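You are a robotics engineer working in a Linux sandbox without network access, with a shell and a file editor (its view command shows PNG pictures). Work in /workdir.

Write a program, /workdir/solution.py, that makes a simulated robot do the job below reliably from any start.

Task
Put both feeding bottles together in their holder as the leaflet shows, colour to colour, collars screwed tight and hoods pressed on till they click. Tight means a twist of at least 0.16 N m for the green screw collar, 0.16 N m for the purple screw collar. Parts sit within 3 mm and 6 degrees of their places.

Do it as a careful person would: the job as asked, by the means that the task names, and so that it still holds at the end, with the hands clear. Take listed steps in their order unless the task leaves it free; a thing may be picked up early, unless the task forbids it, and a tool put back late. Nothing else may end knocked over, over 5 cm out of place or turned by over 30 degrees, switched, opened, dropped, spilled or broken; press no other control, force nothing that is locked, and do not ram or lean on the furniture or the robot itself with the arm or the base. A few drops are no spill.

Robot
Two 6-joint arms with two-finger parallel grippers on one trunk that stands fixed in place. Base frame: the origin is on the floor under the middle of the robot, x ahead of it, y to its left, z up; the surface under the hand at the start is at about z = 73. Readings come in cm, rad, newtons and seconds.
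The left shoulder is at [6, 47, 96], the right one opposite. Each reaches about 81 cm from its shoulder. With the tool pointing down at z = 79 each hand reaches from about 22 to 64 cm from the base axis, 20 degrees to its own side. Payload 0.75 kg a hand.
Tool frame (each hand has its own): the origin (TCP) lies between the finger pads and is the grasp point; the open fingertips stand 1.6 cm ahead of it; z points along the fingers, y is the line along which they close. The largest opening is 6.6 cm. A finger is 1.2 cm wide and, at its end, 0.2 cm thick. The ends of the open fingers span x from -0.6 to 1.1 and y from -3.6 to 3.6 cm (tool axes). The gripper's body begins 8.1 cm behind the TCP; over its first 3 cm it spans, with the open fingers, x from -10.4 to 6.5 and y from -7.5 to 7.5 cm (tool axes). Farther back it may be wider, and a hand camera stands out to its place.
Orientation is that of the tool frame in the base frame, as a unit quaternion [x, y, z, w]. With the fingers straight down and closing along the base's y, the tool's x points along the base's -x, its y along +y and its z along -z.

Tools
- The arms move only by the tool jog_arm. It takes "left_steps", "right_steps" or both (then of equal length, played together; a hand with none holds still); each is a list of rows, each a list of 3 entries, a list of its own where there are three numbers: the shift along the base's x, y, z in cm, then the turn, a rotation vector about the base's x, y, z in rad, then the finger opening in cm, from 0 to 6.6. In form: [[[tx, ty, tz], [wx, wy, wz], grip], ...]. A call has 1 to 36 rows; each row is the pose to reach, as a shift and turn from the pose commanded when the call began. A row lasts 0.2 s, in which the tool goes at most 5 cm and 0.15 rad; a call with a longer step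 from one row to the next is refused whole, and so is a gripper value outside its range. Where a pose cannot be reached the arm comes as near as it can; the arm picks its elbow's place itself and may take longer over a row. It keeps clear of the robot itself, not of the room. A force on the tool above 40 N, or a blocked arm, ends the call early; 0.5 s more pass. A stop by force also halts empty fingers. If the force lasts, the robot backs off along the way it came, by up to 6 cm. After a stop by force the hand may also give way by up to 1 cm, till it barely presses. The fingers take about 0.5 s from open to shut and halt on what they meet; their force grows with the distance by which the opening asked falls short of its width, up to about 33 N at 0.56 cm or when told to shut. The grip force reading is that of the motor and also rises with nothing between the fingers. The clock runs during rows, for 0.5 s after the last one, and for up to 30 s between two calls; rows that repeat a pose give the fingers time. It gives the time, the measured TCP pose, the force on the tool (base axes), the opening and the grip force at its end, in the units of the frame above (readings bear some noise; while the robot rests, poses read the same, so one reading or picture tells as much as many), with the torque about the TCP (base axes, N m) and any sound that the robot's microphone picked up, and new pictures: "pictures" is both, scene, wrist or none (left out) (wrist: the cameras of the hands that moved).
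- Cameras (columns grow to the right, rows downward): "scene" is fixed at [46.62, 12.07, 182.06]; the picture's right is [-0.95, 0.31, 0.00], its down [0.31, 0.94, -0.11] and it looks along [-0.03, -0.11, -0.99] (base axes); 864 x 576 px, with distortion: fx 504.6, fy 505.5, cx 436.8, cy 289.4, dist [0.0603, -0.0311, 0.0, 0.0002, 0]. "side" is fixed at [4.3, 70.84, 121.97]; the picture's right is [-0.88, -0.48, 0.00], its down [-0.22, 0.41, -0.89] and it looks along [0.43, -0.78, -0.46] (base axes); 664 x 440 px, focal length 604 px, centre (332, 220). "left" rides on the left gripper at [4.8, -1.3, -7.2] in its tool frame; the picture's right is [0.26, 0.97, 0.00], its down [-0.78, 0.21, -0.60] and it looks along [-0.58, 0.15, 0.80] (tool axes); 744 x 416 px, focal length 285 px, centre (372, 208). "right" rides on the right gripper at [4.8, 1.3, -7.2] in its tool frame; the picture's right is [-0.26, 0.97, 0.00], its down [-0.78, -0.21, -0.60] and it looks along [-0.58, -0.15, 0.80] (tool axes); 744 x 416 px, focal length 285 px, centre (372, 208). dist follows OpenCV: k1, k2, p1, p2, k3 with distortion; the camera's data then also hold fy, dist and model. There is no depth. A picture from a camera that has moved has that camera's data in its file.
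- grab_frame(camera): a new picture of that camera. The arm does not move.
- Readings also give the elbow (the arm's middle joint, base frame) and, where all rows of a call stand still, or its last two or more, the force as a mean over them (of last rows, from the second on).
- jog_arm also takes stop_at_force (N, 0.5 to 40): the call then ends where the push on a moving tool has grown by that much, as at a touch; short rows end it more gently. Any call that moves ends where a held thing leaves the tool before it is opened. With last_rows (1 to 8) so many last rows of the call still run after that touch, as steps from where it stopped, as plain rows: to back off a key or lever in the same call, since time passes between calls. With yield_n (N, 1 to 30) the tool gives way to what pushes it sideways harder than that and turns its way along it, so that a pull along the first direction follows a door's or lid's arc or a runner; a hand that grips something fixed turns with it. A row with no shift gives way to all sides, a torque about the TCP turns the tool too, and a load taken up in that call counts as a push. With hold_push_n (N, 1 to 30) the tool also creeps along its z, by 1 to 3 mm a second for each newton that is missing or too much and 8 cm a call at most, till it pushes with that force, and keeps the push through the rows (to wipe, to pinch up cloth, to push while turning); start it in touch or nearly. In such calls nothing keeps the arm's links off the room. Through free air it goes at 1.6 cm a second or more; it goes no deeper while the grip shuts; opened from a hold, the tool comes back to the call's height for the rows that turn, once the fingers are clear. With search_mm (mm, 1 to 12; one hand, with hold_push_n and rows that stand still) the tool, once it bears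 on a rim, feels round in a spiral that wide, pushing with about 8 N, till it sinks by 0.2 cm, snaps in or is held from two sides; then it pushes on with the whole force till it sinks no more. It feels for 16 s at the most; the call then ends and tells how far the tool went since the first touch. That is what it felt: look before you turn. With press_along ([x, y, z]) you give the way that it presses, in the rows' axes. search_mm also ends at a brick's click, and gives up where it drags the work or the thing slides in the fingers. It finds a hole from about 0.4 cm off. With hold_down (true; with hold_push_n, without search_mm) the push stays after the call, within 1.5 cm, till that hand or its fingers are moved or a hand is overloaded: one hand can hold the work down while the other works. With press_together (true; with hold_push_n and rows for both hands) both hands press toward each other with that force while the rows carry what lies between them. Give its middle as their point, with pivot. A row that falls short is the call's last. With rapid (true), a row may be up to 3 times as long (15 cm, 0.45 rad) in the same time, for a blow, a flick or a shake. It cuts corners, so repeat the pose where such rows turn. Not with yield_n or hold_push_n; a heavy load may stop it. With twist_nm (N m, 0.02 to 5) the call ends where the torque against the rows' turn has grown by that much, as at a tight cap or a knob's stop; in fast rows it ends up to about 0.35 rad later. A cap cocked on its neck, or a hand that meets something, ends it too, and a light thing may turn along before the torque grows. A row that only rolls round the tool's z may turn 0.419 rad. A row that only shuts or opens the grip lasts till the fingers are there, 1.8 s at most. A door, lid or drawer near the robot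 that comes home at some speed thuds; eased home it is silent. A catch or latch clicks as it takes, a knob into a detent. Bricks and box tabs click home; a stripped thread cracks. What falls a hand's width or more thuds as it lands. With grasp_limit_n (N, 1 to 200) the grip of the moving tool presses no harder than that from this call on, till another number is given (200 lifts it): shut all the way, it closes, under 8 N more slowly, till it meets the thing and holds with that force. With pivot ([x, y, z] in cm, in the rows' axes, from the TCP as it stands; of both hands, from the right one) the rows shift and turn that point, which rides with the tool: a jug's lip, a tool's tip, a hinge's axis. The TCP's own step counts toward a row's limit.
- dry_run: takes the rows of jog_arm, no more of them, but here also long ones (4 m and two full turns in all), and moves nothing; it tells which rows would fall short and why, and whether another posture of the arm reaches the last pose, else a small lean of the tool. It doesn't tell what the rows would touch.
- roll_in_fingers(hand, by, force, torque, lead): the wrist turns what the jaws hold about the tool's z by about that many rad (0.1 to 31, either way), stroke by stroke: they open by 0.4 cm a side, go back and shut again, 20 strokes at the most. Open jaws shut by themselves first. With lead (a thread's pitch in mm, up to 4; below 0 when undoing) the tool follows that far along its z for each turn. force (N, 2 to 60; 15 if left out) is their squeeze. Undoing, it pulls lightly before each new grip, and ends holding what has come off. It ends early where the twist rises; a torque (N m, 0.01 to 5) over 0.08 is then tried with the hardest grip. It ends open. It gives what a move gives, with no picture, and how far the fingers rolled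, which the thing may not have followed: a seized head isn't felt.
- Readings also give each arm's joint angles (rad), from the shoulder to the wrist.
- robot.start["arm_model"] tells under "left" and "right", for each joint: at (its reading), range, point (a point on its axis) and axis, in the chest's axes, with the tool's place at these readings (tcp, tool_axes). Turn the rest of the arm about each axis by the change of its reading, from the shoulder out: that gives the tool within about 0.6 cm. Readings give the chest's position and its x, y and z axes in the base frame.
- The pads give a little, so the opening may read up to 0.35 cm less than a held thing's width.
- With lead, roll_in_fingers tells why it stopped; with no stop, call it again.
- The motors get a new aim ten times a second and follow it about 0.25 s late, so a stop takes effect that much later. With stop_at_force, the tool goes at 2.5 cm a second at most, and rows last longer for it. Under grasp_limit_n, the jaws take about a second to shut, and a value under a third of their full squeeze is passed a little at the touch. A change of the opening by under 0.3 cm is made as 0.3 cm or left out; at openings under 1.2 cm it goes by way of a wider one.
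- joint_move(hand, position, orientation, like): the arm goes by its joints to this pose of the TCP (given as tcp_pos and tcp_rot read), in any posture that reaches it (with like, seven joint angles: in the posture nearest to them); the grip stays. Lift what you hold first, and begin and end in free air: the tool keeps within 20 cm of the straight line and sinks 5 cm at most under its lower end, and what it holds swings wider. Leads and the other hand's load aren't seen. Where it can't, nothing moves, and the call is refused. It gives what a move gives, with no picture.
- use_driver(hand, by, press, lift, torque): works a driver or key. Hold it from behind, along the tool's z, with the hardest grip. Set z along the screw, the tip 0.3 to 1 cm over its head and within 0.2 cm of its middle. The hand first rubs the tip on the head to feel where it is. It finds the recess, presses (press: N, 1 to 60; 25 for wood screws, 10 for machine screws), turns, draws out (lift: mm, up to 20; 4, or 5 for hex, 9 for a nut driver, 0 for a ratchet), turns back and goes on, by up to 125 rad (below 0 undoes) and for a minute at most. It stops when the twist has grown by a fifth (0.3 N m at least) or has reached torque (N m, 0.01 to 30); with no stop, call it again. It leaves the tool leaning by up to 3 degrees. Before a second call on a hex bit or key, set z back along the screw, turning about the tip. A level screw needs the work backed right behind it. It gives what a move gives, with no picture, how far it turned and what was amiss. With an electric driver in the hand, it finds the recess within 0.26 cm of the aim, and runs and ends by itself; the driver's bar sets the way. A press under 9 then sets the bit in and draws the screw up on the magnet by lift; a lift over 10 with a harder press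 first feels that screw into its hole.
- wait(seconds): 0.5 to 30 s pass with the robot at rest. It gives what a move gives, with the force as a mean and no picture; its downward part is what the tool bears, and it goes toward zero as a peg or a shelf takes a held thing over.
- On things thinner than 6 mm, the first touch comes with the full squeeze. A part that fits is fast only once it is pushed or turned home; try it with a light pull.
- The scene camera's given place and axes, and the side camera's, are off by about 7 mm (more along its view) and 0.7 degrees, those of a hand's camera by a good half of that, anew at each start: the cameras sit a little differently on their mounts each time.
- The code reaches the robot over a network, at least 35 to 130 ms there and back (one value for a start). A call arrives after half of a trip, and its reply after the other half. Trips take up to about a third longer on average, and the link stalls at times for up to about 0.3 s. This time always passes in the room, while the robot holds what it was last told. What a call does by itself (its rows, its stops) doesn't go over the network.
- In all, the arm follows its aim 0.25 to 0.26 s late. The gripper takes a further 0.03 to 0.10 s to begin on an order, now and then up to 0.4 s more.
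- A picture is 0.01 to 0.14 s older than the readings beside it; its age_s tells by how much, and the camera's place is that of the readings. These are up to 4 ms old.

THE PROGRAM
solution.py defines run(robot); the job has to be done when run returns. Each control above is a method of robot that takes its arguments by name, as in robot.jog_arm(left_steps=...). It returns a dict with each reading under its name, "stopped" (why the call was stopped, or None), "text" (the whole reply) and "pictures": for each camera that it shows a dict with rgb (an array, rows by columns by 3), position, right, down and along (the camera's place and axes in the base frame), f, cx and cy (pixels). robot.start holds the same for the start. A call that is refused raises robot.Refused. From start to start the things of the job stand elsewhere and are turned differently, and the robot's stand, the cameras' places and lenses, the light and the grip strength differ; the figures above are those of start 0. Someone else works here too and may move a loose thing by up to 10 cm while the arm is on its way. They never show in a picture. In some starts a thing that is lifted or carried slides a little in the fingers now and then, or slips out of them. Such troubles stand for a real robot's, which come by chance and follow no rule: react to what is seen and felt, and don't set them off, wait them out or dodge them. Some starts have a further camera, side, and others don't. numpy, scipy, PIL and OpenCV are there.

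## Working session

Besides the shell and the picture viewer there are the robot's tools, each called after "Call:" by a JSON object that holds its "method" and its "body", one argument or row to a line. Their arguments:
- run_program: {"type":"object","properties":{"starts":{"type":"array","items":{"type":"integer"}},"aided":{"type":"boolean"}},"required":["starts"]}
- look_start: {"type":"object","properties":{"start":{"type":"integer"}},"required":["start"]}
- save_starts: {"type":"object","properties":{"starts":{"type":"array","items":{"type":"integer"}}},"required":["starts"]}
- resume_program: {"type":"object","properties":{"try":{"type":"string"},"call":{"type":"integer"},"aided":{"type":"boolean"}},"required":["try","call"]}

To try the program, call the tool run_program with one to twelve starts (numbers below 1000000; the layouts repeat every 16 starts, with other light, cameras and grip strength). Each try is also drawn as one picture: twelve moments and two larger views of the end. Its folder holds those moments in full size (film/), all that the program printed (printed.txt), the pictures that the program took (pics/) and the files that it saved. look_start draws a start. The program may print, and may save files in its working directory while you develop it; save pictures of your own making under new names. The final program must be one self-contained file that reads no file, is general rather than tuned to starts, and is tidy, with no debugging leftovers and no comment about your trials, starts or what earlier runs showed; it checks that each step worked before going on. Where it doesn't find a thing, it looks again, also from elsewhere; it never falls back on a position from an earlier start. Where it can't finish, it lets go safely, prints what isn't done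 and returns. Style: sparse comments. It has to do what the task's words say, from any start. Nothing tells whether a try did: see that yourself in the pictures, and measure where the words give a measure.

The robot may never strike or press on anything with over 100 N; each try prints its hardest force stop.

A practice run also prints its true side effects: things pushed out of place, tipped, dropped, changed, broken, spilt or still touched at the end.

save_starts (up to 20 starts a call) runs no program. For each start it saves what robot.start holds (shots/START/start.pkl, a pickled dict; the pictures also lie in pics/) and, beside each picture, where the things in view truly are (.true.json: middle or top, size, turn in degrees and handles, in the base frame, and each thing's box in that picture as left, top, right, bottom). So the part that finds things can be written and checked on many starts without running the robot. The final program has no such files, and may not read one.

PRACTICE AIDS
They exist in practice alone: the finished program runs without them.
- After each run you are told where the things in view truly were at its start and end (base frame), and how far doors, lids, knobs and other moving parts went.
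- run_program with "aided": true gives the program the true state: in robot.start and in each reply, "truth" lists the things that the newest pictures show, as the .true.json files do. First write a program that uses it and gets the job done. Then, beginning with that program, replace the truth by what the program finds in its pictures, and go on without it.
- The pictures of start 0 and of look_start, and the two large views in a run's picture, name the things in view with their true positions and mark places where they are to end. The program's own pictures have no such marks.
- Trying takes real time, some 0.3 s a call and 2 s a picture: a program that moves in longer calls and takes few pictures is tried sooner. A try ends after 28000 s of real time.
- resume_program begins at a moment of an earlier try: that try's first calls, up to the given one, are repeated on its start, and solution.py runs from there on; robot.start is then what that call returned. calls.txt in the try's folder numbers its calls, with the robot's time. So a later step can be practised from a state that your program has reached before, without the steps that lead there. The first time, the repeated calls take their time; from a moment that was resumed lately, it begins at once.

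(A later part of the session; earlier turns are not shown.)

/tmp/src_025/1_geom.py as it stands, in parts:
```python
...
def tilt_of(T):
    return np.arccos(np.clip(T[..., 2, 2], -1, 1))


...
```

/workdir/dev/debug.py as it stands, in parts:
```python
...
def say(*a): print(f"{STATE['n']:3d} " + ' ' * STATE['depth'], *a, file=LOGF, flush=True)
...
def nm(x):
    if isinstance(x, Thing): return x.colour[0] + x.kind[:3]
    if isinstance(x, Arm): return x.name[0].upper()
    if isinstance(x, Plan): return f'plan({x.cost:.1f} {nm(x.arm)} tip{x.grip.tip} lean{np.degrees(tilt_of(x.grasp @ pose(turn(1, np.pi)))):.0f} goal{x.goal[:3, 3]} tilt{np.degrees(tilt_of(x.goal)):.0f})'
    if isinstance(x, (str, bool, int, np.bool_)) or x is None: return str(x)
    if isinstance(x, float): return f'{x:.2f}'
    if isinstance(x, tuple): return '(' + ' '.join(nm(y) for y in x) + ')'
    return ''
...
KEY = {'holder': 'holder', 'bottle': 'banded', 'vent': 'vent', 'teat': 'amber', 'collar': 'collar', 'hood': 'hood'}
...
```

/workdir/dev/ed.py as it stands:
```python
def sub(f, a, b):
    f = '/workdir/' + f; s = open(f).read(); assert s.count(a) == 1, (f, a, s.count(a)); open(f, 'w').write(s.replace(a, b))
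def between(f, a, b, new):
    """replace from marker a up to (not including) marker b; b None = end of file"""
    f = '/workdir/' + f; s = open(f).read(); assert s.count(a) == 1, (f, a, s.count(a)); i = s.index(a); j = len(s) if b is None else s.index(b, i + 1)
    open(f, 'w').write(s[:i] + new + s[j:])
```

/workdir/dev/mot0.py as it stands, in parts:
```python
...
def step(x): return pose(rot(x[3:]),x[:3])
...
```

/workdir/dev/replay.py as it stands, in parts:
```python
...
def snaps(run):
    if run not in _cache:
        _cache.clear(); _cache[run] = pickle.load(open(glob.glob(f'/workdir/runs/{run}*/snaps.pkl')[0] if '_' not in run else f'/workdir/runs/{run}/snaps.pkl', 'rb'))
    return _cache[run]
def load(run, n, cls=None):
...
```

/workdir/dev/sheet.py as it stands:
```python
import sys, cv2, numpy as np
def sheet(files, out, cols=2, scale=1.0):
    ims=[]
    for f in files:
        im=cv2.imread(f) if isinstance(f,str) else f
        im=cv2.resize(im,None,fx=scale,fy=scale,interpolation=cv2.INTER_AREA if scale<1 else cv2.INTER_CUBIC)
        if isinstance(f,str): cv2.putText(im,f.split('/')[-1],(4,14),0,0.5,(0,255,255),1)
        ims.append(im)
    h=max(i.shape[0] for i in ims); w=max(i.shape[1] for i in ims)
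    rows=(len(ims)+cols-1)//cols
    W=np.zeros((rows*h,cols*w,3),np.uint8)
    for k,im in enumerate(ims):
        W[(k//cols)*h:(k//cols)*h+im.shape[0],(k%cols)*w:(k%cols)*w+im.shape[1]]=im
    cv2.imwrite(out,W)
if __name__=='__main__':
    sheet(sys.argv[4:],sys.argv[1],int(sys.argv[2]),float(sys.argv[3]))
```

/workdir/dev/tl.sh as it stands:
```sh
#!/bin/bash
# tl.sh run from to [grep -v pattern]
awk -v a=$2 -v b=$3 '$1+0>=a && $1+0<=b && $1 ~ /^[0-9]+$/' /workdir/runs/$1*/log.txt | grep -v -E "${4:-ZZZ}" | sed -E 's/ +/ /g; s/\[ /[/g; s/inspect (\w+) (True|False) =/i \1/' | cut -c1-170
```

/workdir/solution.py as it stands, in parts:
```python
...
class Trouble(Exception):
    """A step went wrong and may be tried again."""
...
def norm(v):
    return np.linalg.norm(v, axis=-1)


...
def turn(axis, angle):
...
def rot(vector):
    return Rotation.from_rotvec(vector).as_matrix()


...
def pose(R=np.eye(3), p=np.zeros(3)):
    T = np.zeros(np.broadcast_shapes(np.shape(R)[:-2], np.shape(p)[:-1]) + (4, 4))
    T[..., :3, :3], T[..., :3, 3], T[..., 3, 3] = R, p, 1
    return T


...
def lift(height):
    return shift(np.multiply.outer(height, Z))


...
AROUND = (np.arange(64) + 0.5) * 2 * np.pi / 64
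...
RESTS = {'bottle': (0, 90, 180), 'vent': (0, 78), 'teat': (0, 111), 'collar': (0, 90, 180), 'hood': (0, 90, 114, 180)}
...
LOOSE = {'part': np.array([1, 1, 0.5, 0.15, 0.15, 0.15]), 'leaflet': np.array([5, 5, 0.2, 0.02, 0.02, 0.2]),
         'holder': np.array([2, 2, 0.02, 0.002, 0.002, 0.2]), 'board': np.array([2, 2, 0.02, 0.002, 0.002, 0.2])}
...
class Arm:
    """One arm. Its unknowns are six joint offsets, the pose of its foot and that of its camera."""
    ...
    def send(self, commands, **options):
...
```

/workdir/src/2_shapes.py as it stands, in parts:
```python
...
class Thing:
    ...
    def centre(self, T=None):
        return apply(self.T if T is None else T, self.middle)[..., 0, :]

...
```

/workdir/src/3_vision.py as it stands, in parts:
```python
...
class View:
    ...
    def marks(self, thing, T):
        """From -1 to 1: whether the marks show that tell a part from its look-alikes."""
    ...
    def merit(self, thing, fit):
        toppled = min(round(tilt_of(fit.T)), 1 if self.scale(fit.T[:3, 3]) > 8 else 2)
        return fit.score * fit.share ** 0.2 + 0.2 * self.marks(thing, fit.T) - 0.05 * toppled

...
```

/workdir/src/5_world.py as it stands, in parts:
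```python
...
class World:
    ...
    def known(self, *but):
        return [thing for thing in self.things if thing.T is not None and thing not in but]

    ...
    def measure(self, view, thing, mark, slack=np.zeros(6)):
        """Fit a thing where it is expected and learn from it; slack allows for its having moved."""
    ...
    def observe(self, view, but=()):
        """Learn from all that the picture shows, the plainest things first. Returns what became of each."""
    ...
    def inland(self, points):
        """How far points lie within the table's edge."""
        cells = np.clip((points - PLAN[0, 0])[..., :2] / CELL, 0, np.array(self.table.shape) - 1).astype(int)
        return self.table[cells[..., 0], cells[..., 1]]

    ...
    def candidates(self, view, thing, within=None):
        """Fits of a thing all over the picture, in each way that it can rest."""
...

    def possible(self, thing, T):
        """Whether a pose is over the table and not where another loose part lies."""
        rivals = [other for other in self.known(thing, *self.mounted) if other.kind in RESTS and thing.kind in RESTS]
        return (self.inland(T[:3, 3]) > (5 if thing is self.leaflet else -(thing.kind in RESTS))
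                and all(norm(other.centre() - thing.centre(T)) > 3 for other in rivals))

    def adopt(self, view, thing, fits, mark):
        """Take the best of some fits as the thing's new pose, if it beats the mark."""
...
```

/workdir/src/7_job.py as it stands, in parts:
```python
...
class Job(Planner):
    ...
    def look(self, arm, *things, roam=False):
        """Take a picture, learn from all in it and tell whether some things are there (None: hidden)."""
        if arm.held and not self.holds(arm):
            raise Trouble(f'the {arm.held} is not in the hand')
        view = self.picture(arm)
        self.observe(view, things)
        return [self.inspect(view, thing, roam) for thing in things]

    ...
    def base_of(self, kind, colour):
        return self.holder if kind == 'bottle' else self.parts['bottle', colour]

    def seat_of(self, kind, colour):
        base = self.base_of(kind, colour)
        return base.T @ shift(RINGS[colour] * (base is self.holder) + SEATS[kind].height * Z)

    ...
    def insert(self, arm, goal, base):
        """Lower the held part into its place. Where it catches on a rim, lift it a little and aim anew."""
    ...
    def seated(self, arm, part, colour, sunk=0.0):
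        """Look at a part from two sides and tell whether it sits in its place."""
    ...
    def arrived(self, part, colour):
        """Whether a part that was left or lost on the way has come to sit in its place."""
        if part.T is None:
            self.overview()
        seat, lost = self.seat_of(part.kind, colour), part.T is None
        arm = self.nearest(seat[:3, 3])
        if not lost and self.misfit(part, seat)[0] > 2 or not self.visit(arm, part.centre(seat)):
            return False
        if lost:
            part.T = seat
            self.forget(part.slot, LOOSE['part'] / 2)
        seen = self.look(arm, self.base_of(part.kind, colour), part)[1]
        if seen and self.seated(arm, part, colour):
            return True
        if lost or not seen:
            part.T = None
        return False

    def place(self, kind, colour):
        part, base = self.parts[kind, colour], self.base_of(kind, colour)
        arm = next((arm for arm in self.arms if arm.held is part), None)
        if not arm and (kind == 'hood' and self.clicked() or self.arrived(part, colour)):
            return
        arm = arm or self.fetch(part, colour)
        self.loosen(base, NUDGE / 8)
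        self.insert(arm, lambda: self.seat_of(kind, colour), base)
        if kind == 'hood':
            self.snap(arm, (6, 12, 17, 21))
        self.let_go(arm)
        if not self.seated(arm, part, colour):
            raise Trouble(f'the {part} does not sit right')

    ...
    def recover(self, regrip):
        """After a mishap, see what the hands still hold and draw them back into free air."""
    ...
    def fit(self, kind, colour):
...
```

```bash
cd /workdir && dev/tl.sh 040_start211 40 158 "pic[0-9]|settle|misfit|arrived" | cut -c1-150 | grep -v " move [LR]" | head -130
```

```text
 49 jaws R 0 200 = w4.56 at [45.72 -13.04 76.24] F[-2.7 -1.9 2.2] M[0.03 -0.41 0.15] q5 -0.24 lag 3
 51 i whol True 0.47/0.62 tw[-0.07 -0.56 -0.4 ] at [45.16 -13.5 75.18] tilt 1.2 true [45.0, -13.7, 77.0] 1 err [1.84 2.25 -0.66]
 51 < pick whol = plan(1.1 R tip1.6 lean5 goal[42.49 -7.26 73.01] tilt0) 
 51 > lay R
 51 > hover R None
 52 STOPPED stopped in row 20 (right hand): the held thing left the tool; the commanded pose is now the measured one [0.01, 0.0, 0.0] [-0.06, 0.0, -0.
 52 TROUBLE the right arm stopped: stopped in row 20 (right hand): the held thing left the tool; the commanded pose is now the measured one
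 52 TROUBLE the right arm stopped: stopped in row 20 (right hand): the held thing left the tool; the commanded pose is now the measured one
 52 TROUBLE the right arm stopped: stopped in row 20 (right hand): the held thing left the tool; the commanded pose is now the measured one
 52 > recover 
 53 jaws R 0 200 = w0.0 at [44.15 -9.47 81.66] F[1.1 0.3 0.2] M[-0.01 0. -0.01] q5 -1.73 lag 5
 53 > set_holder 
 53 > find whol
 54 travel R = [24.17 -46.73 104.32] q[-0.04 -0.7 2.22 0.02 1.48 -0.04] miss [-37.39 -46.74 22.87 23.09 -17.05 -36.45]
 55 > pick whol
 55 plan whol None = plan(1.1 R tip1.6 lean0 goal[41.88 -7.34 73. ] tilt0) 
 56 travel R = [43.76 -10.03 80.98] q[0.8 0.79 1.19 -0.07 1.17 1.69] miss [34.55 19.9 41.83 -28.84 -49.97 34.04]
 57 i whol True 0.50/0.69 tw[0.02 0.42 -0.15] at [44.88 -10.31 73. ] tilt 0.0 true [44.7, -10.5, 74.8] 0 err [1.77 1.9 -0.51]
 57 plan whol None = plan(0.7 R tip1.6 lean0 goal[41.88 -7.34 73. ] tilt0) 
 58 travel R = [44.92 -10.43 83.03] q[0.77 0.78 1.14 -0.04 1.23 1.66] miss [3.61 7.43 -8. -0.32 9.16 6.07]
 59 i whol True 0.49/0.79 tw[-0.05 -0.24 0.09] at [44.87 -10.32 73. ] tilt 0.0 true [44.7, -10.5, 74.8] 0 err [1.7 1.79 -0.5 ]
 59 plan whol None = plan(0.7 R tip1.6 lean0 goal[41.88 -7.34 73. ] tilt0) 
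 62 i whol True 0.52/0.63 tw[-0.08 -0.02 0.12] at [44.87 -10.33 73. ] tilt 0.0 true [44.7, -10.5, 74.8] 0 err [1.72 1.69 -0.49]
 70 jaws R 0 200 = w4.58 at [45.02 -10.53 76.24] F[-3. -3.6 1.6] M[0.29 -0.43 -0.04] q5 1.65 lag -5
 72 i whol True 0.43/0.57 tw[0.6 -0.24 -0.08] at [44.61 -10.62 75.42] tilt 0.6 true [44.5, -10.8, 77.2] 0 err [1.32 1.87 -0.26]
 72 < pick whol = plan(0.7 R tip1.6 lean0 goal[41.88 -7.34 73. ] tilt0) 
 72 > lay R
 72 > hover R None
 73 travel R = [42.23 -7.25 79.63] q[0.84 0.84 1.14 -0.02 1.16 0.5 ] miss [-7.48 1.01 -15.78 18.34 16.69 -15.2 ]
 74 i whol True 0.48/0.56 tw[0.06 0.01 -0.07] at [42.02 -7.23 76.39] tilt 1.1 true [41.9, -7.4, 78.1] 1 err [1.47 1.52 0.4 ]
 75 > sink R 0
 76 < sink R 0 = True 
 76 > let_go R
 77 jaws R 6.60 = w6.57 at [42.18 -7.27 76.21] F[-0.4 0.1 1.1] M[-0.07 0.02 -0.02] q5 0.51 lag 12
 79 i whol True 0.54/0.84 tw[-0.25 -0.03 -0.01] at [41.85 -7.42 73. ] tilt 0.1 true [41.7, -7.6, 74.8] 0 err [1.56 1.83 -0.52]
 79 > place bottle green
 80 travel R = [24.05 -46.92 104.82] q[-0.03 -0.68 2.2 0.01 1.52 -0.04] miss [-31.52 -33.61 -3.29 10.03 18.07 -36.26]
 81 > pick gbot whol
 81 plan gbot whol = plan(1.1 L tip6.3 lean15 goal[40.17 -2.95 74.1 ] tilt0) 
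 82 travel L = [56.29 21.86 87.88] q[-0.47 0.65 1.22 0.01 1.04 0.05] miss [0.83 17.75 -7.91 4.07 1.61 -1.91]
 83 i gbot True 0.52/0.92 tw[-0.14 -0.38 -0.84] at [57.65 20.84 73.76] tilt 0.2 true [57.5, 20.7, 79.2] 0 err [1.6 1.58 -0.45]
 83 plan gbot whol = plan(0.7 L tip6.3 lean15 goal[40.17 -2.95 74.1 ] tilt0) 
 88 i gbot True 0.49/0.90 tw[-0.05 -0.14 -0.01] at [57.67 20.86 73.78] tilt 0.0 true [57.5, 20.7, 79.2] 0 err [1.71 1.59 -0.18]
 95 jaws L 0 200 = w4.98 at [57.84 20.64 81.99] F[-2.7 1.3 1.1] M[0.02 0.1 0.04] q5 0.05 lag -1
 97 i gbot True 0.54/0.91 tw[0.84 -1.37 0.31] at [57.59 20.83 76.33] tilt 0.4 true [57.4, 20.6, 81.7] 0 err [2.09 1.97 0.28]
 97 < pick gbot whol = plan(0.7 L tip6.3 lean15 goal[40.17 -2.95 74.1 ] tilt0) 
 97 > insert L whol
 97 > hover L whol
 98 STOPPED stopped in row 13 (left hand): the held thing left the tool; the commanded pose is now the measured one [0.03, 0.04, 0.04] [0.0, 0.02, -0.
 98 HEARD heard: thud
 98 TROUBLE the left arm stopped: stopped in row 13 (left hand): the held thing left the tool; the commanded pose is now the measured one
 98 TROUBLE the left arm stopped: stopped in row 13 (left hand): the held thing left the tool; the commanded pose is now the measured one
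 98 TROUBLE the left arm stopped: stopped in row 13 (left hand): the held thing left the tool; the commanded pose is now the measured one
 98 > recover 
 99 jaws L 0 200 = w0.0 at [46.77 6.32 87.3 ] F[-0.2 1. -0.9] M[-0.04 0.01 -0.03] q5 0.18 lag -5
 99 > place bottle green
100 travel L = [24.25 46.97 104.17] q[-0. -0.68 2.22 0. 1.49 -0. ] miss [-0.78 -30.38 18.9 2.49 -12.19 -0.43]
102 > pick gbot whol
102 plan gbot whol = plan(1.1 L tip6.3 lean15 goal[40.18 -2.95 74.1 ] tilt0) 
103 travel L = [48.06 10.37 87.24] q[-0.72 0.65 1.24 0.01 1.03 0.07] miss [-0.65 31.69 -16.58 -2.29 14.96 5.92]
104 i gbot True 0.53/1.00 tw[-0.9 -0.13 0.56] at [49.44 9.13 73.71] tilt 0.1 true [49.2, 9.0, 79.2] 0 err [2.29 1.38 -0.88]
104 plan gbot whol = plan(0.6 L tip6.3 lean15 goal[40.18 -2.95 74.1 ] tilt0) 
107 i gbot True 0.51/1.00 tw[-0.38 -0.07 0.12] at [49.39 9.15 73.79] tilt 0.0 true [49.2, 9.0, 79.2] 0 err [1.94 1.48 -0.1 ]
110 jaws L 0 200 = w4.96 at [49.56 8.88 82.06] F[0.7 0.3 -0.6] M[0.01 0.04 0.04] q5 0.06 lag 1
112 i gbot True 0.54/0.92 tw[-0.07 -0.92 2.92] at [49.22 9.24 76.78] tilt 0.2 true [49.1, 9.0, 81.9] 0 err [1.34 2.37 2.78]
112 < pick gbot whol = plan(0.6 L tip6.3 lean15 goal[40.18 -2.95 74.1 ] tilt0) 
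112 > insert L whol
112 > hover L whol
113 travel L = [43.45 6.11 91.58] q[-0.83 0.58 1.22 -0.01 1.09 0.13] miss [4.42 -7.13 12.4 2.27 -7.32 4.21]
114 i whol True 0.61/0.64 tw[0.16 0.16 0.05] at [41.87 -7.47 73.01] tilt 0.2 true [41.7, -7.6, 74.8] 0 err [1.71 1.38 -0.41]
114 i gbot True 0.48/0.93 tw[0.55 -0.78 -2.17] at [43.37 6.36 83.39] tilt 0.4 true [43.2, 6.1, 88.7] 1 err [1.62 2.27 0.88]
115 travel L = [40.41 -2.96 86.76] q[-0.98 0.84 0.91 0.03 1.14 -0.04] miss [2.91 5.01 -10.79 -0.3 13.93 4.93]
116 i whol True 0.77/0.23 tw[-0.25 0.62 0.84] at [41.88 -7.45 73.02] tilt 0.2 true [41.7, -7.6, 74.8] 0 err [1.75 1.51 -0.34]
116 i gbot True 0.54/0.93 tw[0.24 -0.16 -0.49] at [40.32 -2.75 78.5 ] tilt 0.5 true [40.2, -3.0, 83.9] 0 err [1.4 2.09 -0.04]
119 i whol True 0.78/0.23 tw[-0.17 0.44 0.54] at [41.88 -7.45 73.02] tilt 0.2 true [41.7, -7.6, 74.8] 0 err [1.78 1.58 -0.3 ]
119 i gbot True 0.56/0.86 tw[0.15 -0.01 -0.07] at [40.48 -3.41 76.93] tilt 1.2 true [40.2, -3.5, 82.3] 2 err [2.18 1.93 0.26]
127 > sink L 2.25
129 < sink L 2.25 = False 
131 i whol True 0.63/0.25 tw[-0.25 0.2 0.18] at [41.87 -7.44 73.02] tilt 0.2 true [41.7, -7.6, 74.8] 0 err [1.7 1.62 -0.3 ]
131 i gbot True 0.50/0.93 tw[0.19 0. -0.05] at [39.97 -2.96 76.38] tilt 0.3 true [39.8, -3.1, 81.7] 1 err [1.62 1.63 0.77]
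137 > sink L 2.25
138 < sink L 2.25 = False 
140 i whol True 0.65/0.28 tw[-0.01 0.19 0.37] at [41.88 -7.44 73.02] tilt 0.2 true [41.7, -7.6, 74.8] 0 err [1.78 1.63 -0.28]
140 i gbot True 0.53/0.93 tw[-0.06 -0.07 -0.08] at [40.1 -2.85 76.57] tilt 0.1 true [39.9, -3.0, 82.0] 0 err [1.99 1.49 -0.31]
143 > sink L 2.25
144 STOPPED stopped in row 4 (left hand): the held thing left the tool; the commanded pose is now the measured one [-0.03, 0.02, -0.07] [0.01, 0.01, -
144 TROUBLE the left arm stopped: stopped in row 4 (left hand): the held thing left the tool; the commanded pose is now the measured one
144 TROUBLE the left arm stopped: stopped in row 4 (left hand): the held thing left the tool; the commanded pose is now the measured one
144 TROUBLE the left arm stopped: stopped in row 4 (left hand): the held thing left the tool; the commanded pose is now the measured one
144 > recover 
145 STOPPED stopped in row 1 (left hand): the held thing left the tool; the commanded pose is now the measured one [0.0, 0.0, 0.0] [-0.02, -0.03, -0.0
145 TROUBLE the left arm stopped: stopped in row 1 (left hand): the held thing left the tool; the commanded pose is now the measured one
145 > recover 
146 jaws L 0 200 = w0.0 at [40.62 -3.43 85.23] F[0.4 -2. 0.8] M[0.04 0.07 -0.02] q5 -0.04 lag -7
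146 > place bottle green
147 travel L = [24.24 46.98 104. ] q[0. -0.68 2.23 0. 1.48 0.01] miss [2.44 -33.9 27.47 0.78 -19.96 6.73]
149 travel R = [37.54 -6.06 98.77] q[0.93 0.61 0.9 -0.05 1.64 0.05] miss [30.7 13.93 26.47 -4.33 -24.59 36.95]
150 i whol True 0.59/0.82 tw[0.15 0.09 0.39] at [41.88 -7.44 73.02] tilt 0.2 true [41.7, -7.5, 74.8] 0 err [1.86 0.62 -0.26]
150 i gbot False 0.16/0.79 tw[-9.8 -1.95 -2.51] at [40.19 -2.95 74.11] tilt 0.2 true [39.0, -1.8, 80.6] 21 err [11.98 -11.25 -10.92]
151 travel R = [24.48 -47.05 105.12] q[-0.03 -0.67 2.18 0.01 1.52 -0.04] miss [-30.69 -15.89 -23.47 6.54 21.92 -43.35]
152 > pick gbot whol
152 > find gbot
154 travel L = [38.26 21.5 92.98] q[-0.68 0.27 1.65 0.03 1.26 0. ] miss [-1.3 37.47 -18.56 1.78 6.58 -2.8 ]
156 travel L = [46.43 40.34 94.11] q[-0.18 0.23 1.67 0.03 1.25 -0.01] miss [5.04 0.19 -4.03 -0.07 -3.1 -10.06]
158 travel L = [44.35 60.27 94.31] q[0.31 0.21 1.69 0.03 1.25 0.01] miss [0.8 -12.35 6.86 1.34 1.54 8.49]
```

```bash
cd /workdir && for d in runs/02[5-9]* runs/030* runs/03[679]* runs/040*; do [ -f $d/log.txt ] && grep -q "STOPPED.*left the tool" $d/log.txt && { echo "$d: $(grep 'STOPPED.*left the tool' $d/log.txt | awk '{print $1}' | tr '\n' ' ') of $(tail -1 $d/log.txt | awk '{print $1}')"; }; done; echo; grep -h "jaws . 0 200" runs/040_start21[01]/log.txt | awk '{print $7}' | head -30 | tr '\n' ' '; echo; dev/tl.sh 040_start211 158 1144 "pic[0-9]|settle|misfit|arrived|travel| move " | cut -c1-150 | head -60; python3 dev/sheet.py /tmp/a.jpg 2 0.5 runs/040_start211/v{148,150}.jpg
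```

```text
runs/025_start0: 232 246 262 278 334  of 334
runs/025_start15: 205  of 338
runs/025_start9: 224 238 260 365 383  of 538
runs/029_start3: 54  of 692
runs/040_start211: 52 98 144 145  of 1144

w4.88 w4.9 w4.93 w4.82 w4.88 w4.75 w4.79 w4.56 w0.0 w4.58 w4.98 w0.0 w4.96 w0.0 
175 i gbot False 0.12/1.00 tw[-11.59 2.06 -15.79] at [26.24 54.7 76.08] tilt 94.8 true [39.0, -1.8, 80.6] 21 err [-127.97 511.16 -49.77]
175 > find gbot
193 i gbot False 0.03/1.00 tw[-2.89 0.16 4.65] at [62.88 65.52 75.31] tilt 89.0 true [39.0, -1.8, 80.6] 21 err [292.78 673.38 -51.98]
193 > find gbot
238 i gbot True 0.34/1.00 tw[0.24 0.3 0.07] at [38. -0.78 84.72] tilt 162.6 true [39.0, -1.8, 80.6] 21 err [5.9 12.96 -10.31]
238 plan gbot whol = plan(16.8 L tip4.6 lean115 goal[53.67 36.86 75.5 ] tilt90) 
241 i gbot False 0.11/0.81 tw[2.48 -5.82 5.72] at [38. -0.78 84.72] tilt 162.6 true [39.0, -1.8, 80.6] 21 err [5.89 12.96 -10.3 ]
241 > find gbot
259 i gbot False 0.05/1.00 tw[2.13 0.63 -1.91] at [56.18 65.18 83.68] tilt 168.5 true [39.0, -1.8, 80.6] 21 err [182.37 671.99 -22.14]
259 > find gbot
283 i gbot False 0.13/1.00 tw[-7.01 -1.28 -4.31] at [26.28 56.29 76.04] tilt 94.2 true [39.0, -1.8, 80.6] 21 err [-127.58 527.07 -49.53]
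283 > find gbot
307 i gbot False 0.08/1.00 tw[-9.06 4.17 -12.52] at [26.31 47.05 75.53] tilt 88.0 true [39.0, -1.8, 80.6] 21 err [-127.11 542.44 -48.8 ]
307 > find gbot
331 i gbot False 0.11/1.00 tw[-11.8 2.94 -15.19] at [26.27 54.85 76.24] tilt 96.0 true [39.0, -1.8, 80.6] 21 err [-127.7 512.81 -49.29]
331 > find gbot
355 i gbot False 0.09/1.00 tw[-7.03 -0.24 -5.5 ] at [26.25 54.98 76.33] tilt 96.6 true [39.0, -1.8, 80.6] 21 err [-127.84 514.11 -48.95]
355 TROUBLE there is no way to take the green bottle
355 TROUBLE there is no way to take the green bottle
355 > recover 
355 > place bottle green
359 i whol True 0.60/0.81 tw[-0.11 -0.02 0.64] at [41.95 -7.5 73.03] tilt 0.2 true [41.7, -7.5, 74.8] 0 err [2.54 0.09 -0.21]
359 i gbot False 0.13/0.79 tw[-9.71 -3.12 -1.77] at [40.26 -3. 74.11] tilt 0.2 true [39.0, -1.8, 80.6] 21 err [12.67 -11.82 -10.86]
361 > pick gbot whol
361 > find gbot
378 i gbot False 0.09/1.00 tw[-0.69 1.08 -0.32] at [56.19 65.12 83.74] tilt 168.5 true [39.0, -1.8, 80.6] 21 err [182.34 671.61 -21.53]
378 > find gbot
402 i gbot False 0.13/1.00 tw[-7.15 -0.68 -4.47] at [26.26 54.53 76.06] tilt 94.7 true [39.0, -1.8, 80.6] 21 err [-127.83 509.49 -49.9 ]
402 > find gbot
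420 i gbot False 0.00/1.00 tw[0. 0. 0.] at [56.14 65.2 83.75] tilt 168.5 true [39.0, -1.8, 80.6] 21 err [181.97 672.28 -21.46]
420 > find gbot
444 i gbot False 0.07/1.00 tw[-10.64 1.09 -14.59] at [26.26 56.11 75.96] tilt 93.6 true [39.0, -1.8, 80.6] 21 err [-127.8 525.18 -49.8 ]
444 > find gbot
462 i gbot False 0.07/0.88 tw[6.3 -3.78 0.48] at [56.18 65.39 83.68] tilt 168.6 true [39.0, -1.8, 80.6] 21 err [182.41 672.85 -22.15]
462 > find gbot
486 i gbot False 0.08/1.00 tw[-8.91 9.51 -12.45] at [26.27 45.4 75.46] tilt 88.8 true [39.0, -1.8, 80.6] 21 err [-127.48 525.95 -50.27]
486 > find gbot
504 i gbot False 0.08/1.00 tw[0.16 0.17 0.54] at [56.36 65.28 83.69] tilt 168.7 true [39.0, -1.8, 80.6] 21 err [184.06 672.42 -22.04]
504 > find gbot
517 i gbot False 0.21/0.66 tw[7.99 -3.4 -0.79] at [25.59 -19.78 74.47] tilt 80.2 true [39.0, -1.8, 80.6] 21 err [-136.31 -232.92 -52.12]
517 TROUBLE there is no way to take the green bottle
517 TROUBLE there is no way to take the green bottle
517 > recover 
517 > place bottle green
521 i whol True 0.59/0.82 tw[-0.2 -0.11 0.72] at [41.97 -7.52 73.03] tilt 0.3 true [41.7, -7.5, 74.8] 0 err [2.72 -0.09 -0.19]
521 ADOPT gbot mark 0.43 [0.33 -0.23 0.75 -17.37 -12.19 1.94]
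521 i gbot True 0.13/0.81 tw[-5.36 2.4 0.22] at [40.61 -3.25 74.86] tilt 21.5 true [39.0, -1.8, 80.6] 21 err [4.6 1.59 -7.18]
521 > seated R gbot green
522 i whol True 0.65/0.79 tw[-0.17 -0.09 0.66] at [41.97 -7.52 73.03] tilt 0.3 true [41.7, -7.5, 74.8] 0 err [2.72 -0.09 -0.19]
522 i gbot True 0.50/0.94 tw[-1.71 -1.23 5.22] at [40.58 -3.24 75.1 ] tilt 21.4 true [39.0, -1.8, 80.6] 21 err [3.71 1.08 -4.77]
524 i whol True 0.69/0.80 tw[-0.15 -0.17 0.45] at [41.97 -7.52 73.03] tilt 0.3 true [41.7, -7.5, 74.8] 0 err [2.73 -0.08 -0.19]
524 i gbot True 0.54/0.90 tw[-0.55 -0.03 2.18] at [40.55 -3.28 75.32] tilt 21.5 true [39.0, -1.8, 80.6] 21 err [3.19 0.69 -2.59]
524 < seated R gbot green = False 
526 > pick gbot whol
526 > find gbot
546 i gbot True 0.33/0.93 tw[1.06 -1.28 -1.9 ] at [38.42 -0.89 83.93] tilt 159.6 true [39.0, -1.8, 80.6] 21 err [6.91 -4.74 -17.31]
546 plan gbot whol = plan(18.0 R tip4.6 lean105 goal[51.4 -24. 75.5] tilt90) 
548 i gbot True 0.36/0.71 tw[0.76 -1.39 -3.7 ] at [38.57 -0.92 83.57] tilt 160.0 true [39.0, -1.8, 80.6] 21 err [7.75 -5.18 -21.04]
548 plan gbot whol = plan(13.8 R tip4.6 lean85 goal[51.4 -24. 75.5] tilt90) 
550 i gbot False 0.32/0.51 tw[-0.42 0.56 -0.31] at [38.57 -0.92 83.57] tilt 160.0 true [39.0, -1.8, 80.6] 21 err [7.74 -5.18 -21.01]
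```

View /tmp/a.jpg

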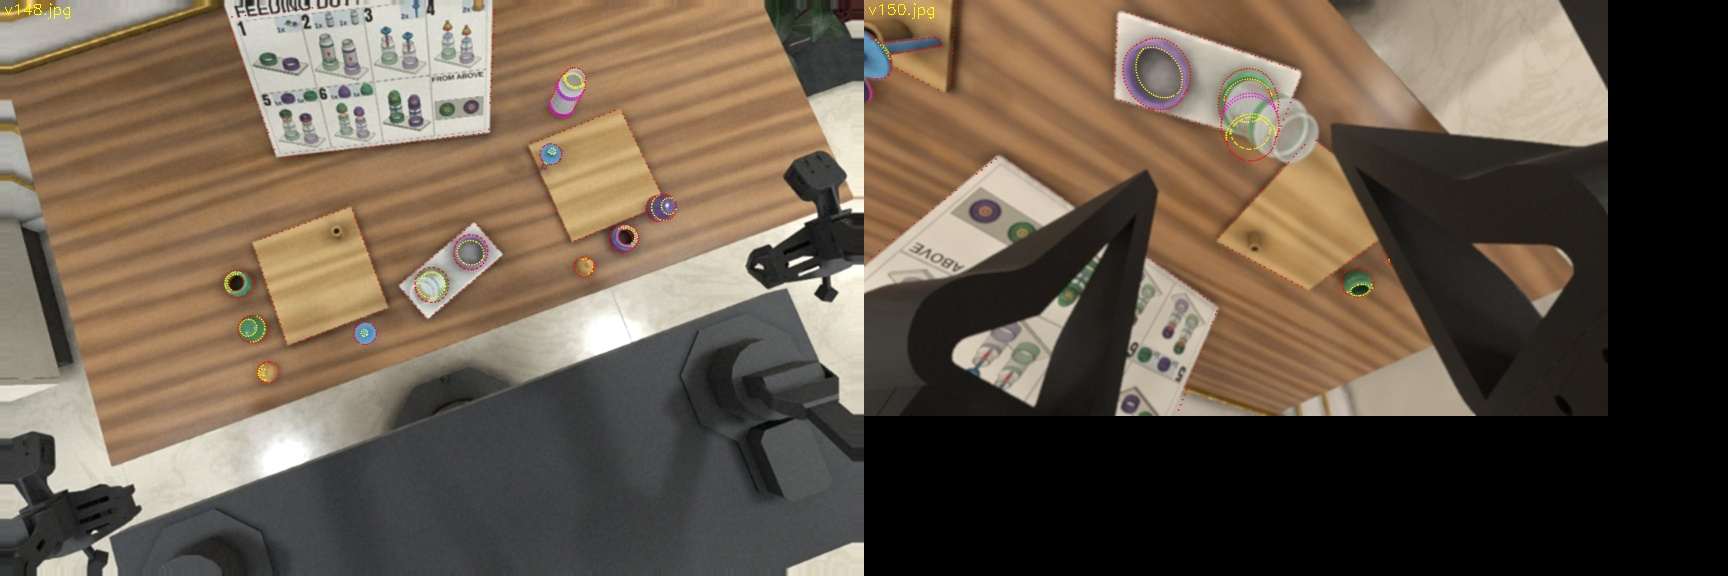

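```bash
cd /workdir && grep -l -E "thud|not in the hand|left the tool" runs/02[6-9]*/log.txt runs/030*/log.txt runs/03[679]*/log.txt runs/040*/log.txt | while read f; do echo "$f: $(grep -E 'STOPPED|thud' $f | grep -v 'torque grew' | cut -c1-90 | tr -s ' ' | head -4 | tr '\n' '|')"; done; cat dev/build_trainer.sh; cat dev/trainer.py 2>/dev/null; cat dev/resume.sh; cat > /tmp/t3.py <<'E'
import sys; sys.path.insert(0,'dev')
from replay import *
S=snaps('040_start211')
for s in S:
    if 146<s['n']<260:
        w,v=load('040_start211',s); b=w.parts['bottle','green']
        if b.T is not None: continue
        w.observe(v); fits=[f for f in w.candidates(v,b) if f and f.share>.3 and f.score>.3 and w.possible(b,f.T)]
        if fits:
            f=max(fits,key=lambda f:v.merit(b,f)); print(s['n'],s['arm'],b.centre(f.T),'tilt',round(np.degrees(tilt_of(f.T))),'score %.2f share %.2f marks %.2f merit %.2f inland %.1f'%(f.score,f.share,v.marks(b,f.T),v.merit(b,f),w.inland(b.centre(f.T))))
E
python3 /tmp/t3.py
```

```text
runs/029_start3/log.txt:  54 STOPPED stopped in row 29 (right hand): the held thing left the tool; the commande|
runs/040_start211/log.txt:  52 STOPPED stopped in row 20 (right hand): the held thing left the tool; the commande| 98 STOPPED stopped in row 13 (left hand): the held thing left the tool; the commanded| 98 HEARD heard: thud|144 STOPPED stopped in row 4 (left hand): the held thing left the tool; the commanded |
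#!/bin/bash
# build_trainer.sh seed "dict(teat=3)" "[3,7,16]"
cd /workdir; cat src/[0-9]*.py dev/debug.py dev/trainer.py > solution.py
echo "DROP_SEED, DROPS, HEIGHTS = $1, $2, $3" >> solution.py
python3 -m py_compile solution.py && rm -rf __pycache__ && wc -l solution.py

# ---- drop trainer (dev only)
RNG = None; COUNT = {}
_hover = Job.hover
def hover_(self, arm, goal, base):
    global RNG
    if RNG is None: RNG = np.random.default_rng(int(abs(sum(self.robot.start['left_tcp_pos'])) * 100) + DROP_SEED)
    t = arm.held
    if base and COUNT.get(t, 0) < DROPS.get(t.kind, 0):
        COUNT[t] = COUNT.get(t, 0) + 1; h = RNG.choice(HEIGHTS); STATE['start'] = STATE['n']
        rests = [r for r in self.rests(t) if tilt_of(r) < 0.1 and self.gate(arm, lift(h - 3) @ r) is not None]
        if rests:
            r = max(rests, key=lambda r: min(self.inland(r[:3, 3]), 24) + min(self.clearance(r[None, :3, 3] + 0.5 * Z, [t], 100), 10))
            self.travel(arm, arm.solve(self.gate(arm, lift(h - 3) @ r))[0])
            if h > 4:
                T = arm.tool()
                for _ in range(20):
                    a = RNG.uniform(0, 6.3); U = shift(T[:3, 3]) @ pose(rot(RNG.uniform(0.4, 1.0) * np.array([np.cos(a), np.sin(a), 0]))) @ shift(-T[:3, 3]) @ T
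                    q, room = arm.solve(U)
                    if room > 0.05 and self.clearance(apply(U, hand_points(6.6)), [t]) > 2 and abs(q - arm.q).max() < 1.5: self.travel(arm, q); break
            self.carry(arm); p = t.centre()
            arm.opening = min(6.6, arm.width + 1.5); arm.send([arm.command] * 3); arm.jaws(0, arm.grip.force)
            if arm.width > 0.4: say('INJECT caught', nm(t), arm.width); raise Trouble('injected drop')
            self.travel(arm, arm.solve(lift(5) @ arm.tool())[0]); self.park(arm); self.robot.grab_frame(camera='scene')
            c = [x for x in STATE['truth'] if KEY[t.kind] in x['name'] and (t.colour not in SETS or t.colour in x['name']) and not any(o.kind == t.kind and norm((o.centre() - x['centre'])[:2]) < 2.5 for o in self.known(t)) and x['centre'][2] < 81]
            x = min(c, key=lambda x: norm((x['centre'] - p)[:2]), default=None)
            say('INJECT drop', nm(t), 'h', h, p[:2], x and f"went {norm((x['centre'] - p)[:2]):.1f} tilt {x['tilt']} z {x['centre'][2]}")
            raise Trouble('injected drop')
    return _hover(self, arm, goal, base)
Job.hover = hover_
def persist_(self, step, *args):
    attempt = 0; STATE['start'] = STATE['n']; first = True
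    while attempt < 5 and STATE['n'] - STATE['start'] < 200:
        try:
            if not first: self.recover(regrip=attempt % 3 == 0)
            return step(*args)
        except (Trouble, self.robot.Refused) as trouble:
            failure, first = trouble, False; attempt = 1 if 'injected' in str(trouble) else attempt + 1
    raise Trouble(failure)
Job.persist = persist_
#!/bin/bash
cd /workdir; cat src/[0-9]*.py dev/debug.py dev/resume.py > solution.py
printf "RUN_NAME, RUN_CALL, RUN_CODE = '%s', %s, '''%s'''\n" "$1" "$2" "$3" >> solution.py
python3 -m py_compile solution.py && rm -rf __pycache__ && echo resume at $(($2 - 1))
173 left [26.2  50.22 75.62] tilt 94 score 0.51 share 0.32 marks -0.03 merit 0.35 inland 0.0
191 left [68.34 65.54 75.4 ] tilt 90 score 0.39 share 0.42 marks 0.60 merit 0.40 inland 1.0
236 right [39.56 -0.54 79.52] tilt 163 score 0.41 share 0.97 marks 0.00 merit 0.36 inland 12.0
257 left [57.24 65.4  78.39] tilt 168 score 0.37 share 0.79 marks 0.00 merit 0.30 inland 1.5
```

```bash
cd /workdir && PYTHONPATH=dev python3 - <<'E'
from ed import *
between('src/7_job.py',"        if lost:\n            part.T = seat\n","    def place(",'''        self.look(arm, self.base_of(part.kind, colour))
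        seen = self.adopt(arm.view, part, self.perches(arm.view, part, seat), 0.3)
        if seen and self.seated(arm, part, colour):
            return True
        if not seen or lost and not self.measure(arm.view, part, 0.4):
            part.T = None
        return False

''')
sub('src/5_world.py','''    def possible(self, thing, T):
        """Whether a pose is over the table and not where another loose part lies."""
        rivals = [other for other in self.known(thing, *self.mounted) if other.kind in RESTS and thing.kind in RESTS]
        return (self.inland(T[:3, 3]) > (5 if thing is self.leaflet else -(thing.kind in RESTS))
                and all(norm(other.centre() - thing.centre(T)) > 3 for other in rivals))
''','''    def perches(self, view, part, seat):
        """Fits of a part that sits on its seat, squarely or cocked to any side."""
        doubt, others = np.diag((LOOSE['part'] / 2) ** 2), self.known(part)
        cocked = seat @ lift(0.3 + 0.35 * part.size) @ pose(rot(0.35 * turn(2, AROUND[::8]) @ X))
        return [view.fit(part, T, doubt, others) for T in (seat, seat if part.T is None else part.T, *cocked)]

    def possible(self, thing, T):
        """Whether a pose is over the table and not where another loose part lies. The floor, too, is white."""
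        rivals = [other for other in self.known(thing, *self.mounted) if other.kind in RESTS and thing.kind in RESTS]
        margin = {'leaflet': 5, 'bottle': 2}.get(thing.kind, -(thing.kind in RESTS))
        return self.inland(T[:3, 3]) > margin and all(norm(other.centre() - thing.centre(T)) > 3 for other in rivals)
''')
E
cat > /tmp/t4.py <<'E'
import sys; sys.path.insert(0,'dev')
from replay import *
for n in (150,359,521):
    w,v=load('040_start211',n); b=w.parts['bottle','green']; b.T=None; w.observe(v); seat=w.seat_of('bottle','green')
    fits=w.perches(v,b,seat); print(n,[f and (round(f.score,2),round(np.degrees(tilt_of(f.T)))) for f in fits]); print(w.adopt(v,b,fits,.3),b.centre())
E
python3 /tmp/t4.py
cat > dev/seat_trainer.py <<'E'

# ---- drops over the seat (dev only)
RNG = None; DONE = set(); DUE = [None]
_insert, _settle = Job.insert, Arm.settle
def insert_(self, arm, goal, base):
    global RNG
    if RNG is None: RNG = np.random.default_rng(int(abs(sum(self.robot.start['left_tcp_pos'])) * 100) + DROP_SEED)
    DUE[0] = int(RNG.choice([1, 2, 2])) if arm.held not in DONE and arm.held.kind in DROPS else None
    try: return _insert(self, arm, goal, base)
    finally: DUE[0] = None
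def settle_(arm, *a, **k):
    if DUE[0] is not None:
        DUE[0] -= 1
        if DUE[0] == 0:
            DUE[0] = None; t = arm.held; DONE.add(t); STATE['start'] = STATE['n']; p = t.centre()
            arm.opening = min(6.6, arm.width + 1.0); arm.send([arm.command] * 3); arm.robot.grab_frame(camera=arm.name)
            x = min([x for x in STATE['truth'] if KEY[t.kind] in x['name']], key=lambda x: norm(x['centre'] - p), default=None)
            say('INJECT drop', nm(t), p, x and (x['centre'], x['tilt']))
            raise Trouble('injected drop')
    return _settle(arm, *a, **k)
Job.insert, Arm.settle = insert_, settle_
def persist_(self, step, *args):
    attempt = 0; STATE['start'] = STATE['n']; first = True
    while attempt < 6 and STATE['n'] - STATE['start'] < 250:
        try:
            if not first: self.recover(regrip=attempt % 3 == 0)
            return step(*args)
        except (Trouble, self.robot.Refused) as trouble:
            failure, first = trouble, False; attempt += 1
    raise Trouble(failure)
Job.persist = persist_
E
cat > dev/build_seat.sh <<'E'
#!/bin/bash
# build_seat.sh seed "bottle vent teat"
cd /workdir; cat src/[0-9]*.py dev/debug.py dev/seat_trainer.py > solution.py
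echo "DROP_SEED, DROPS = $1, '$2'.split()" >> solution.py
python3 -m py_compile solution.py && rm -rf __pycache__ && wc -l solution.py
E
chmod +x dev/build_seat.sh; dev/build_seat.sh 1 "bottle vent teat collar hood"; cat dev/ev.sh
```

```text
150 [(np.float64(0.16), 5), (np.float64(0.16), 5), (np.float64(0.12), 24), (np.float64(0.07), 21), (np.float64(0.05), 20), (np.float64(0.1), 23), (np.float64(0.08), 24), (np.float64(0.11), 19), (np.float64(0.49), 21), (np.float64(0.48), 21)]
True [39.19 -1.68 80.4 ]
359 [(np.float64(0.14), 5), (np.float64(0.14), 5), (np.float64(0.14), 24), (np.float64(0.07), 20), (np.float64(0.09), 21), (np.float64(0.08), 25), (np.float64(0.09), 22), (np.float64(0.09), 20), (np.float64(0.49), 21), (np.float64(0.47), 21)]
True [39.25 -1.73 80.47]
521 [(np.float64(0.13), 6), (np.float64(0.13), 6), (np.float64(0.13), 19), (np.float64(0.11), 20), (np.float64(0.09), 22), (np.float64(0.04), 20), (np.float64(0.08), 24), (np.float64(0.09), 20), (np.float64(0.5), 21), (np.float64(0.5), 21)]
True [39.26 -1.77 80.48]
1809 solution.py
#!/bin/bash
# ev.sh RUN : drops, plans and troubles of each try
for d in /workdir/runs/$1*; do echo "== ${d##*/}"; grep -E "INJECT|TROUBLE|STOPPED|> find|> make_room|> set_down| plan |Error|END" $d/log.txt | grep -v -E "injected|torque grew|plan whol" | sed -E 's/ +/ /g; s/goal\[[^]]*\] //; s/plan [a-z]+ [a-z]+ = plan//; s/INJECT //; s/TROUBLE /!/; s/the //g; s/\[[^]]*\] //' | awk '{k=$2 $3 $4 $5 $6} $2 ~ /^\(/ {k=$3 $4 $6; if ($2 ~ /^\([01]\./) next} k!=p{print} {p=k}' | cut -c1-60 | tr -d '\n' | tr -s ' ' | cut -c1-${2:-1500}; echo; done
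```

Call:
{"method": "run_program", "body": {
  "starts": [303,304],
  "aided": true
}}

```text
start 303: the program ran to its end; ended at 790 s after 478 calls; force stops 3, the hardest at 44 N; side effects: none; picture: runs/041_start303/film.png
truly, at the start (base frame, cm): twin bottle holder middle [40.2, -1.8, 74.8], turned -76.0 degrees; green banded bottle middle [54.1, 41.5, 79.2], turned -13.0 degrees; blue vent tube middle [54.5, 26.0, 78.2], turned -90.0 degrees; amber teat middle [46.5, 30.9, 75.8], turned 109.0 degrees; purple banded bottle middle [50.9, -27.3, 79.2], turned -72.0 degrees; blue vent tube middle [53.2, -19.7, 78.2], turned -171.0 degrees; amber teat middle [44.3, -19.9, 75.8], turned -21.0 degrees; green screw collar middle [34.7, 28.3, 74.3], turned -62.0 degrees; green teat hood middle [35.7, 44.7, 75.1], turned 138.0 degrees; purple screw collar middle [34.1, -23.1, 74.3], turned 110.0 degrees; purple teat hood middle [63.8, -26.8, 75.1], turned 78.0 degrees; purple bottle board middle [49.5, -26.0, 74.9], turned -90.0 degrees; green bottle board middle [48.5, 32.0, 74.9], turned -90.0 degrees
truly, at the end (base frame, cm): twin bottle holder middle [40.2, -1.8, 74.8], turned -76.0 degrees; green banded bottle middle [49.7, 49.9, 75.5], turned -19.0 degrees; blue vent tube middle [50.5, 52.4, 75.4], turned 161.0 degrees; amber teat middle [52.2, 57.3, 75.3], turned 161.0 degrees; purple banded bottle middle [41.3, -6.5, 79.5], turned -14.0 degrees; blue vent tube middle [41.4, -6.5, 82.1], turned -142.0 degrees; amber teat middle [41.4, -6.5, 87.2], turned 18.0 degrees; green screw collar middle [51.6, 55.5, 75.5], turned 161.0 degrees; green teat hood middle [35.7, 44.7, 75.1], turned 138.0 degrees; purple screw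 collar middle [34.1, -23.1, 74.3], turned 110.0 degrees; purple teat hood middle [63.8, -26.8, 75.1], turned 78.0 degrees; green bottle board middle [48.5, 32.0, 74.9], turned -90.0 degrees
Stopped because the place for the green collar could not be made out. Not done: collar (green set), collar (purple set), hood (green set), hood (purple set)

start 304: the program ran to its end; ended at 1601 s after 933 calls; force stops 0; side effects: none; picture: runs/041_start304/film.png
truly, at the start (base frame, cm): twin bottle holder middle [41.1, -13.9, 74.8], turned -23.0 degrees; green banded bottle middle [56.8, 31.3, 79.2], turned 62.0 degrees; blue vent tube middle [43.8, 37.0, 77.4], turned 20.0 degrees; amber teat middle [56.2, 20.0, 75.8], turned 104.0 degrees; purple banded bottle middle [54.0, -40.2, 79.2], turned 28.0 degrees; blue vent tube middle [35.1, -25.4, 77.4], turned -7.0 degrees; amber teat middle [51.3, -28.0, 75.8], turned 159.0 degrees; green screw collar middle [38.7, 22.6, 75.1], turned 10.0 degrees; green teat hood middle [46.0, 28.5, 75.9], turned -90.0 degrees; purple screw collar middle [48.5, -46.1, 75.1], turned -119.0 degrees; purple teat hood middle [40.8, -42.3, 75.6], turned 108.0 degrees; green bottle board middle [48.5, 22.0, 74.9], turned -90.0 degrees; purple bottle board middle [54.5, -38.4, 74.9], turned -113.0 degrees
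truly, at the end (base frame, cm): twin bottle holder middle [42.8, -0.3, 74.8], turned -83.0 degrees; green banded bottle middle [42.2, 4.5, 79.5], turned -12.0 degrees; blue vent tube middle [42.2, 4.5, 82.1], turned -49.0 degrees; amber teat middle [42.3, 4.5, 87.2], turned 69.0 degrees; purple banded bottle middle [43.5, -5.1, 79.5], turned 51.0 degrees; blue vent tube middle [43.5, -5.0, 82.1], turned -84.0 degrees; amber teat middle [43.5, -5.0, 87.2], turned -100.0 degrees; green screw collar middle [42.2, 4.5, 85.0], turned 72.0 degrees; green teat hood middle [42.2, 4.5, 87.9], turned -136.0 degrees; purple screw collar middle [43.5, -5.1, 85.0], turned 94.0 degrees; purple teat hood middle [43.5, -5.1, 88.0], turned 97.0 degrees; purple bottle board middle [54.5, -38.4, 74.9], turned -113.0 degrees
```

```bash
cd /workdir; for d in runs/041*; do echo == $d; grep -E "INJECT|TROUBLE|STOPPED|> find|> make_room|> set_down|< arrived.*True|> pick|Error|END" $d/log.txt | grep -v -E "injected|torque grew" | tr -s ' ' | uniq | cut -c1-100 | tr '\n' '|' | cut -c1-3500; echo; done
```

```text
== runs/041_start303
 36 > pick gbot whol| 56 INJECT drop gbot [39.11 3.46 81.84] ([39.0, 2.9, 79.5], 0)| 58 > set_down L| 66 > pick gbot whol|110 > pick pbot whol|133 INJECT drop pbot [41.45 -6.45 81.84] ([41.4, -6.4, 79.5], 0)|135 > set_down R|143 > pick pbot whol|182 > pick bven gbot|192 STOPPED stopped in row 10 (left hand): the held thing left the tool; the commanded pose is now t|192 TROUBLE the left arm stopped: stopped in row 10 (left hand): the held thing left the tool; the c|196 > pick bven gbot|222 INJECT drop bven [39.13 2.96 85.66] ([38.9, 2.8, 82.1], 0)|232 < arrived bven green = True |234 > pick bven pbot|256 INJECT drop bven [41.62 -6.5 85.62] ([41.3, -6.6, 82.1],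 0)|277 > pick atea gbot|300 INJECT drop atea [39.19 2.97 88.75] ([39.1, 2.8, 87.2], 0)|324 > pick atea pbot|348 INJECT drop atea [41.59 -6.45 88.79] ([41.2, -6.6, 87.2], 0)|370 > pick gcol gbot|388 INJECT drop gcol [39.2 2.92 87.25] ([39.0, 2.8, 85.5], 0)|390 > set_down L|391 STOPPED stopped in row 14 (left hand): the force on the tool passed its limit at 44 N (the readi|391 TROUBLE the left arm stopped: stopped in row 14 (left hand): the force on the tool passed its li|393 > set_down L|394 STOPPED stopped in row 6 (left hand): the force on the tool passed its limit at 43 N (the readin|394 TROUBLE the left arm stopped: stopped in row 6 (left hand): the force on the tool passed its lim|396 > set_down L|397 STOPPED stopped in row 6 (left hand): the force on the tool passed its limit at 41 N (the readin|397 TROUBLE the left arm stopped: stopped in row 6 (left hand): the force on the tool passed its lim|402 > pick gcol gbot|434 STOPPED stopped in row 7 (left hand): the held thing left the tool; the commanded pose is now th|434 TROUBLE the left arm stopped: stopped in row 7 (left hand): the held thing left the tool; the co|438 > pick gcol gbot|469 TROUBLE the place for the green collar could not be made out|471 > set_down L|478 END cpu 105.571280032 robot time 789.6|

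== runs/041_start304
 34 > pick whol| 56 > pick gbot whol| 75 INJECT drop gbot [41.93 4.7 81.75] ([42.2, 4.5, 79.5], 0)| 77 > set_down L| 85 > pick gbot whol|120 > pick pbot whol|140 INJECT drop pbot [43.49 -5.13 82.07] ([43.3, -5.0, 79.5], 0)|142 > set_down R|150 > pick pbot whol|186 > pick bven gbot|207 INJECT drop bven [42.11 4.64 85.38] ([42.2, 4.5, 82.1], 0)|228 > pick bven pbot|245 INJECT drop bven [43.25 -5.18 93.53] ([43.5, -5.0, 82.1], 0)|253 < arrived bven purple = True |255 > pick atea gbot|280 INJECT drop atea [42.09 4.39 88.98] ([42.2, 4.7, 87.2], 0)|282 > set_down L|283 TROUBLE the amber teat is not in the hand|287 > pick atea gbot|289 > find atea|297 > find atea|303 > find atea|309 > find atea|317 > find atea|325 > find atea|332 > find atea|340 TROUBLE there is no way to take the amber teat|349 > pick atea gbot|401 > pick atea pbot|424 INJECT drop atea [43.26 -4.93 88.94] ([43.5, -5.0, 87.2], 0)|441 STOPPED stopped in row 3 (right hand): the held thing left the tool; the commanded pose is now t|441 TROUBLE the right arm stopped: stopped in row 3 (right hand): the held thing left the tool; the |443 > set_down R|457 > pick atea pbot|494 > pick gcol gbot|517 INJECT drop gcol [41.91 4.67 87.05] ([42.0, 4.9, 86.2], 21)|602 > pick pcol pbot|617 INJECT drop pcol [43.29 -4.91 92.33] ([43.4, -5.0, 85.5], 0)|627 < arrived pcol purple = True |685 > pick ghoo gbot|711 INJECT drop ghoo [42.05 4.35 88.81] ([42.2, 4.6, 88.1], 0)|740 > pick phoo pbot|758 INJECT drop phoo [43.41 -4.69 93.15] ([44.2, -3.7, 88.0], 25)|770 > pick phoo pbot|770 > find phoo|782 > find phoo|795 > find phoo|808 > find phoo|821 > find phoo|834 > find phoo|847 > find phoo|860 > find phoo|873 TROUBLE there is no way to take the purple hood|882 > pick phoo pbot|933 END cpu 215.52975784 robot time 1600.7|
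```

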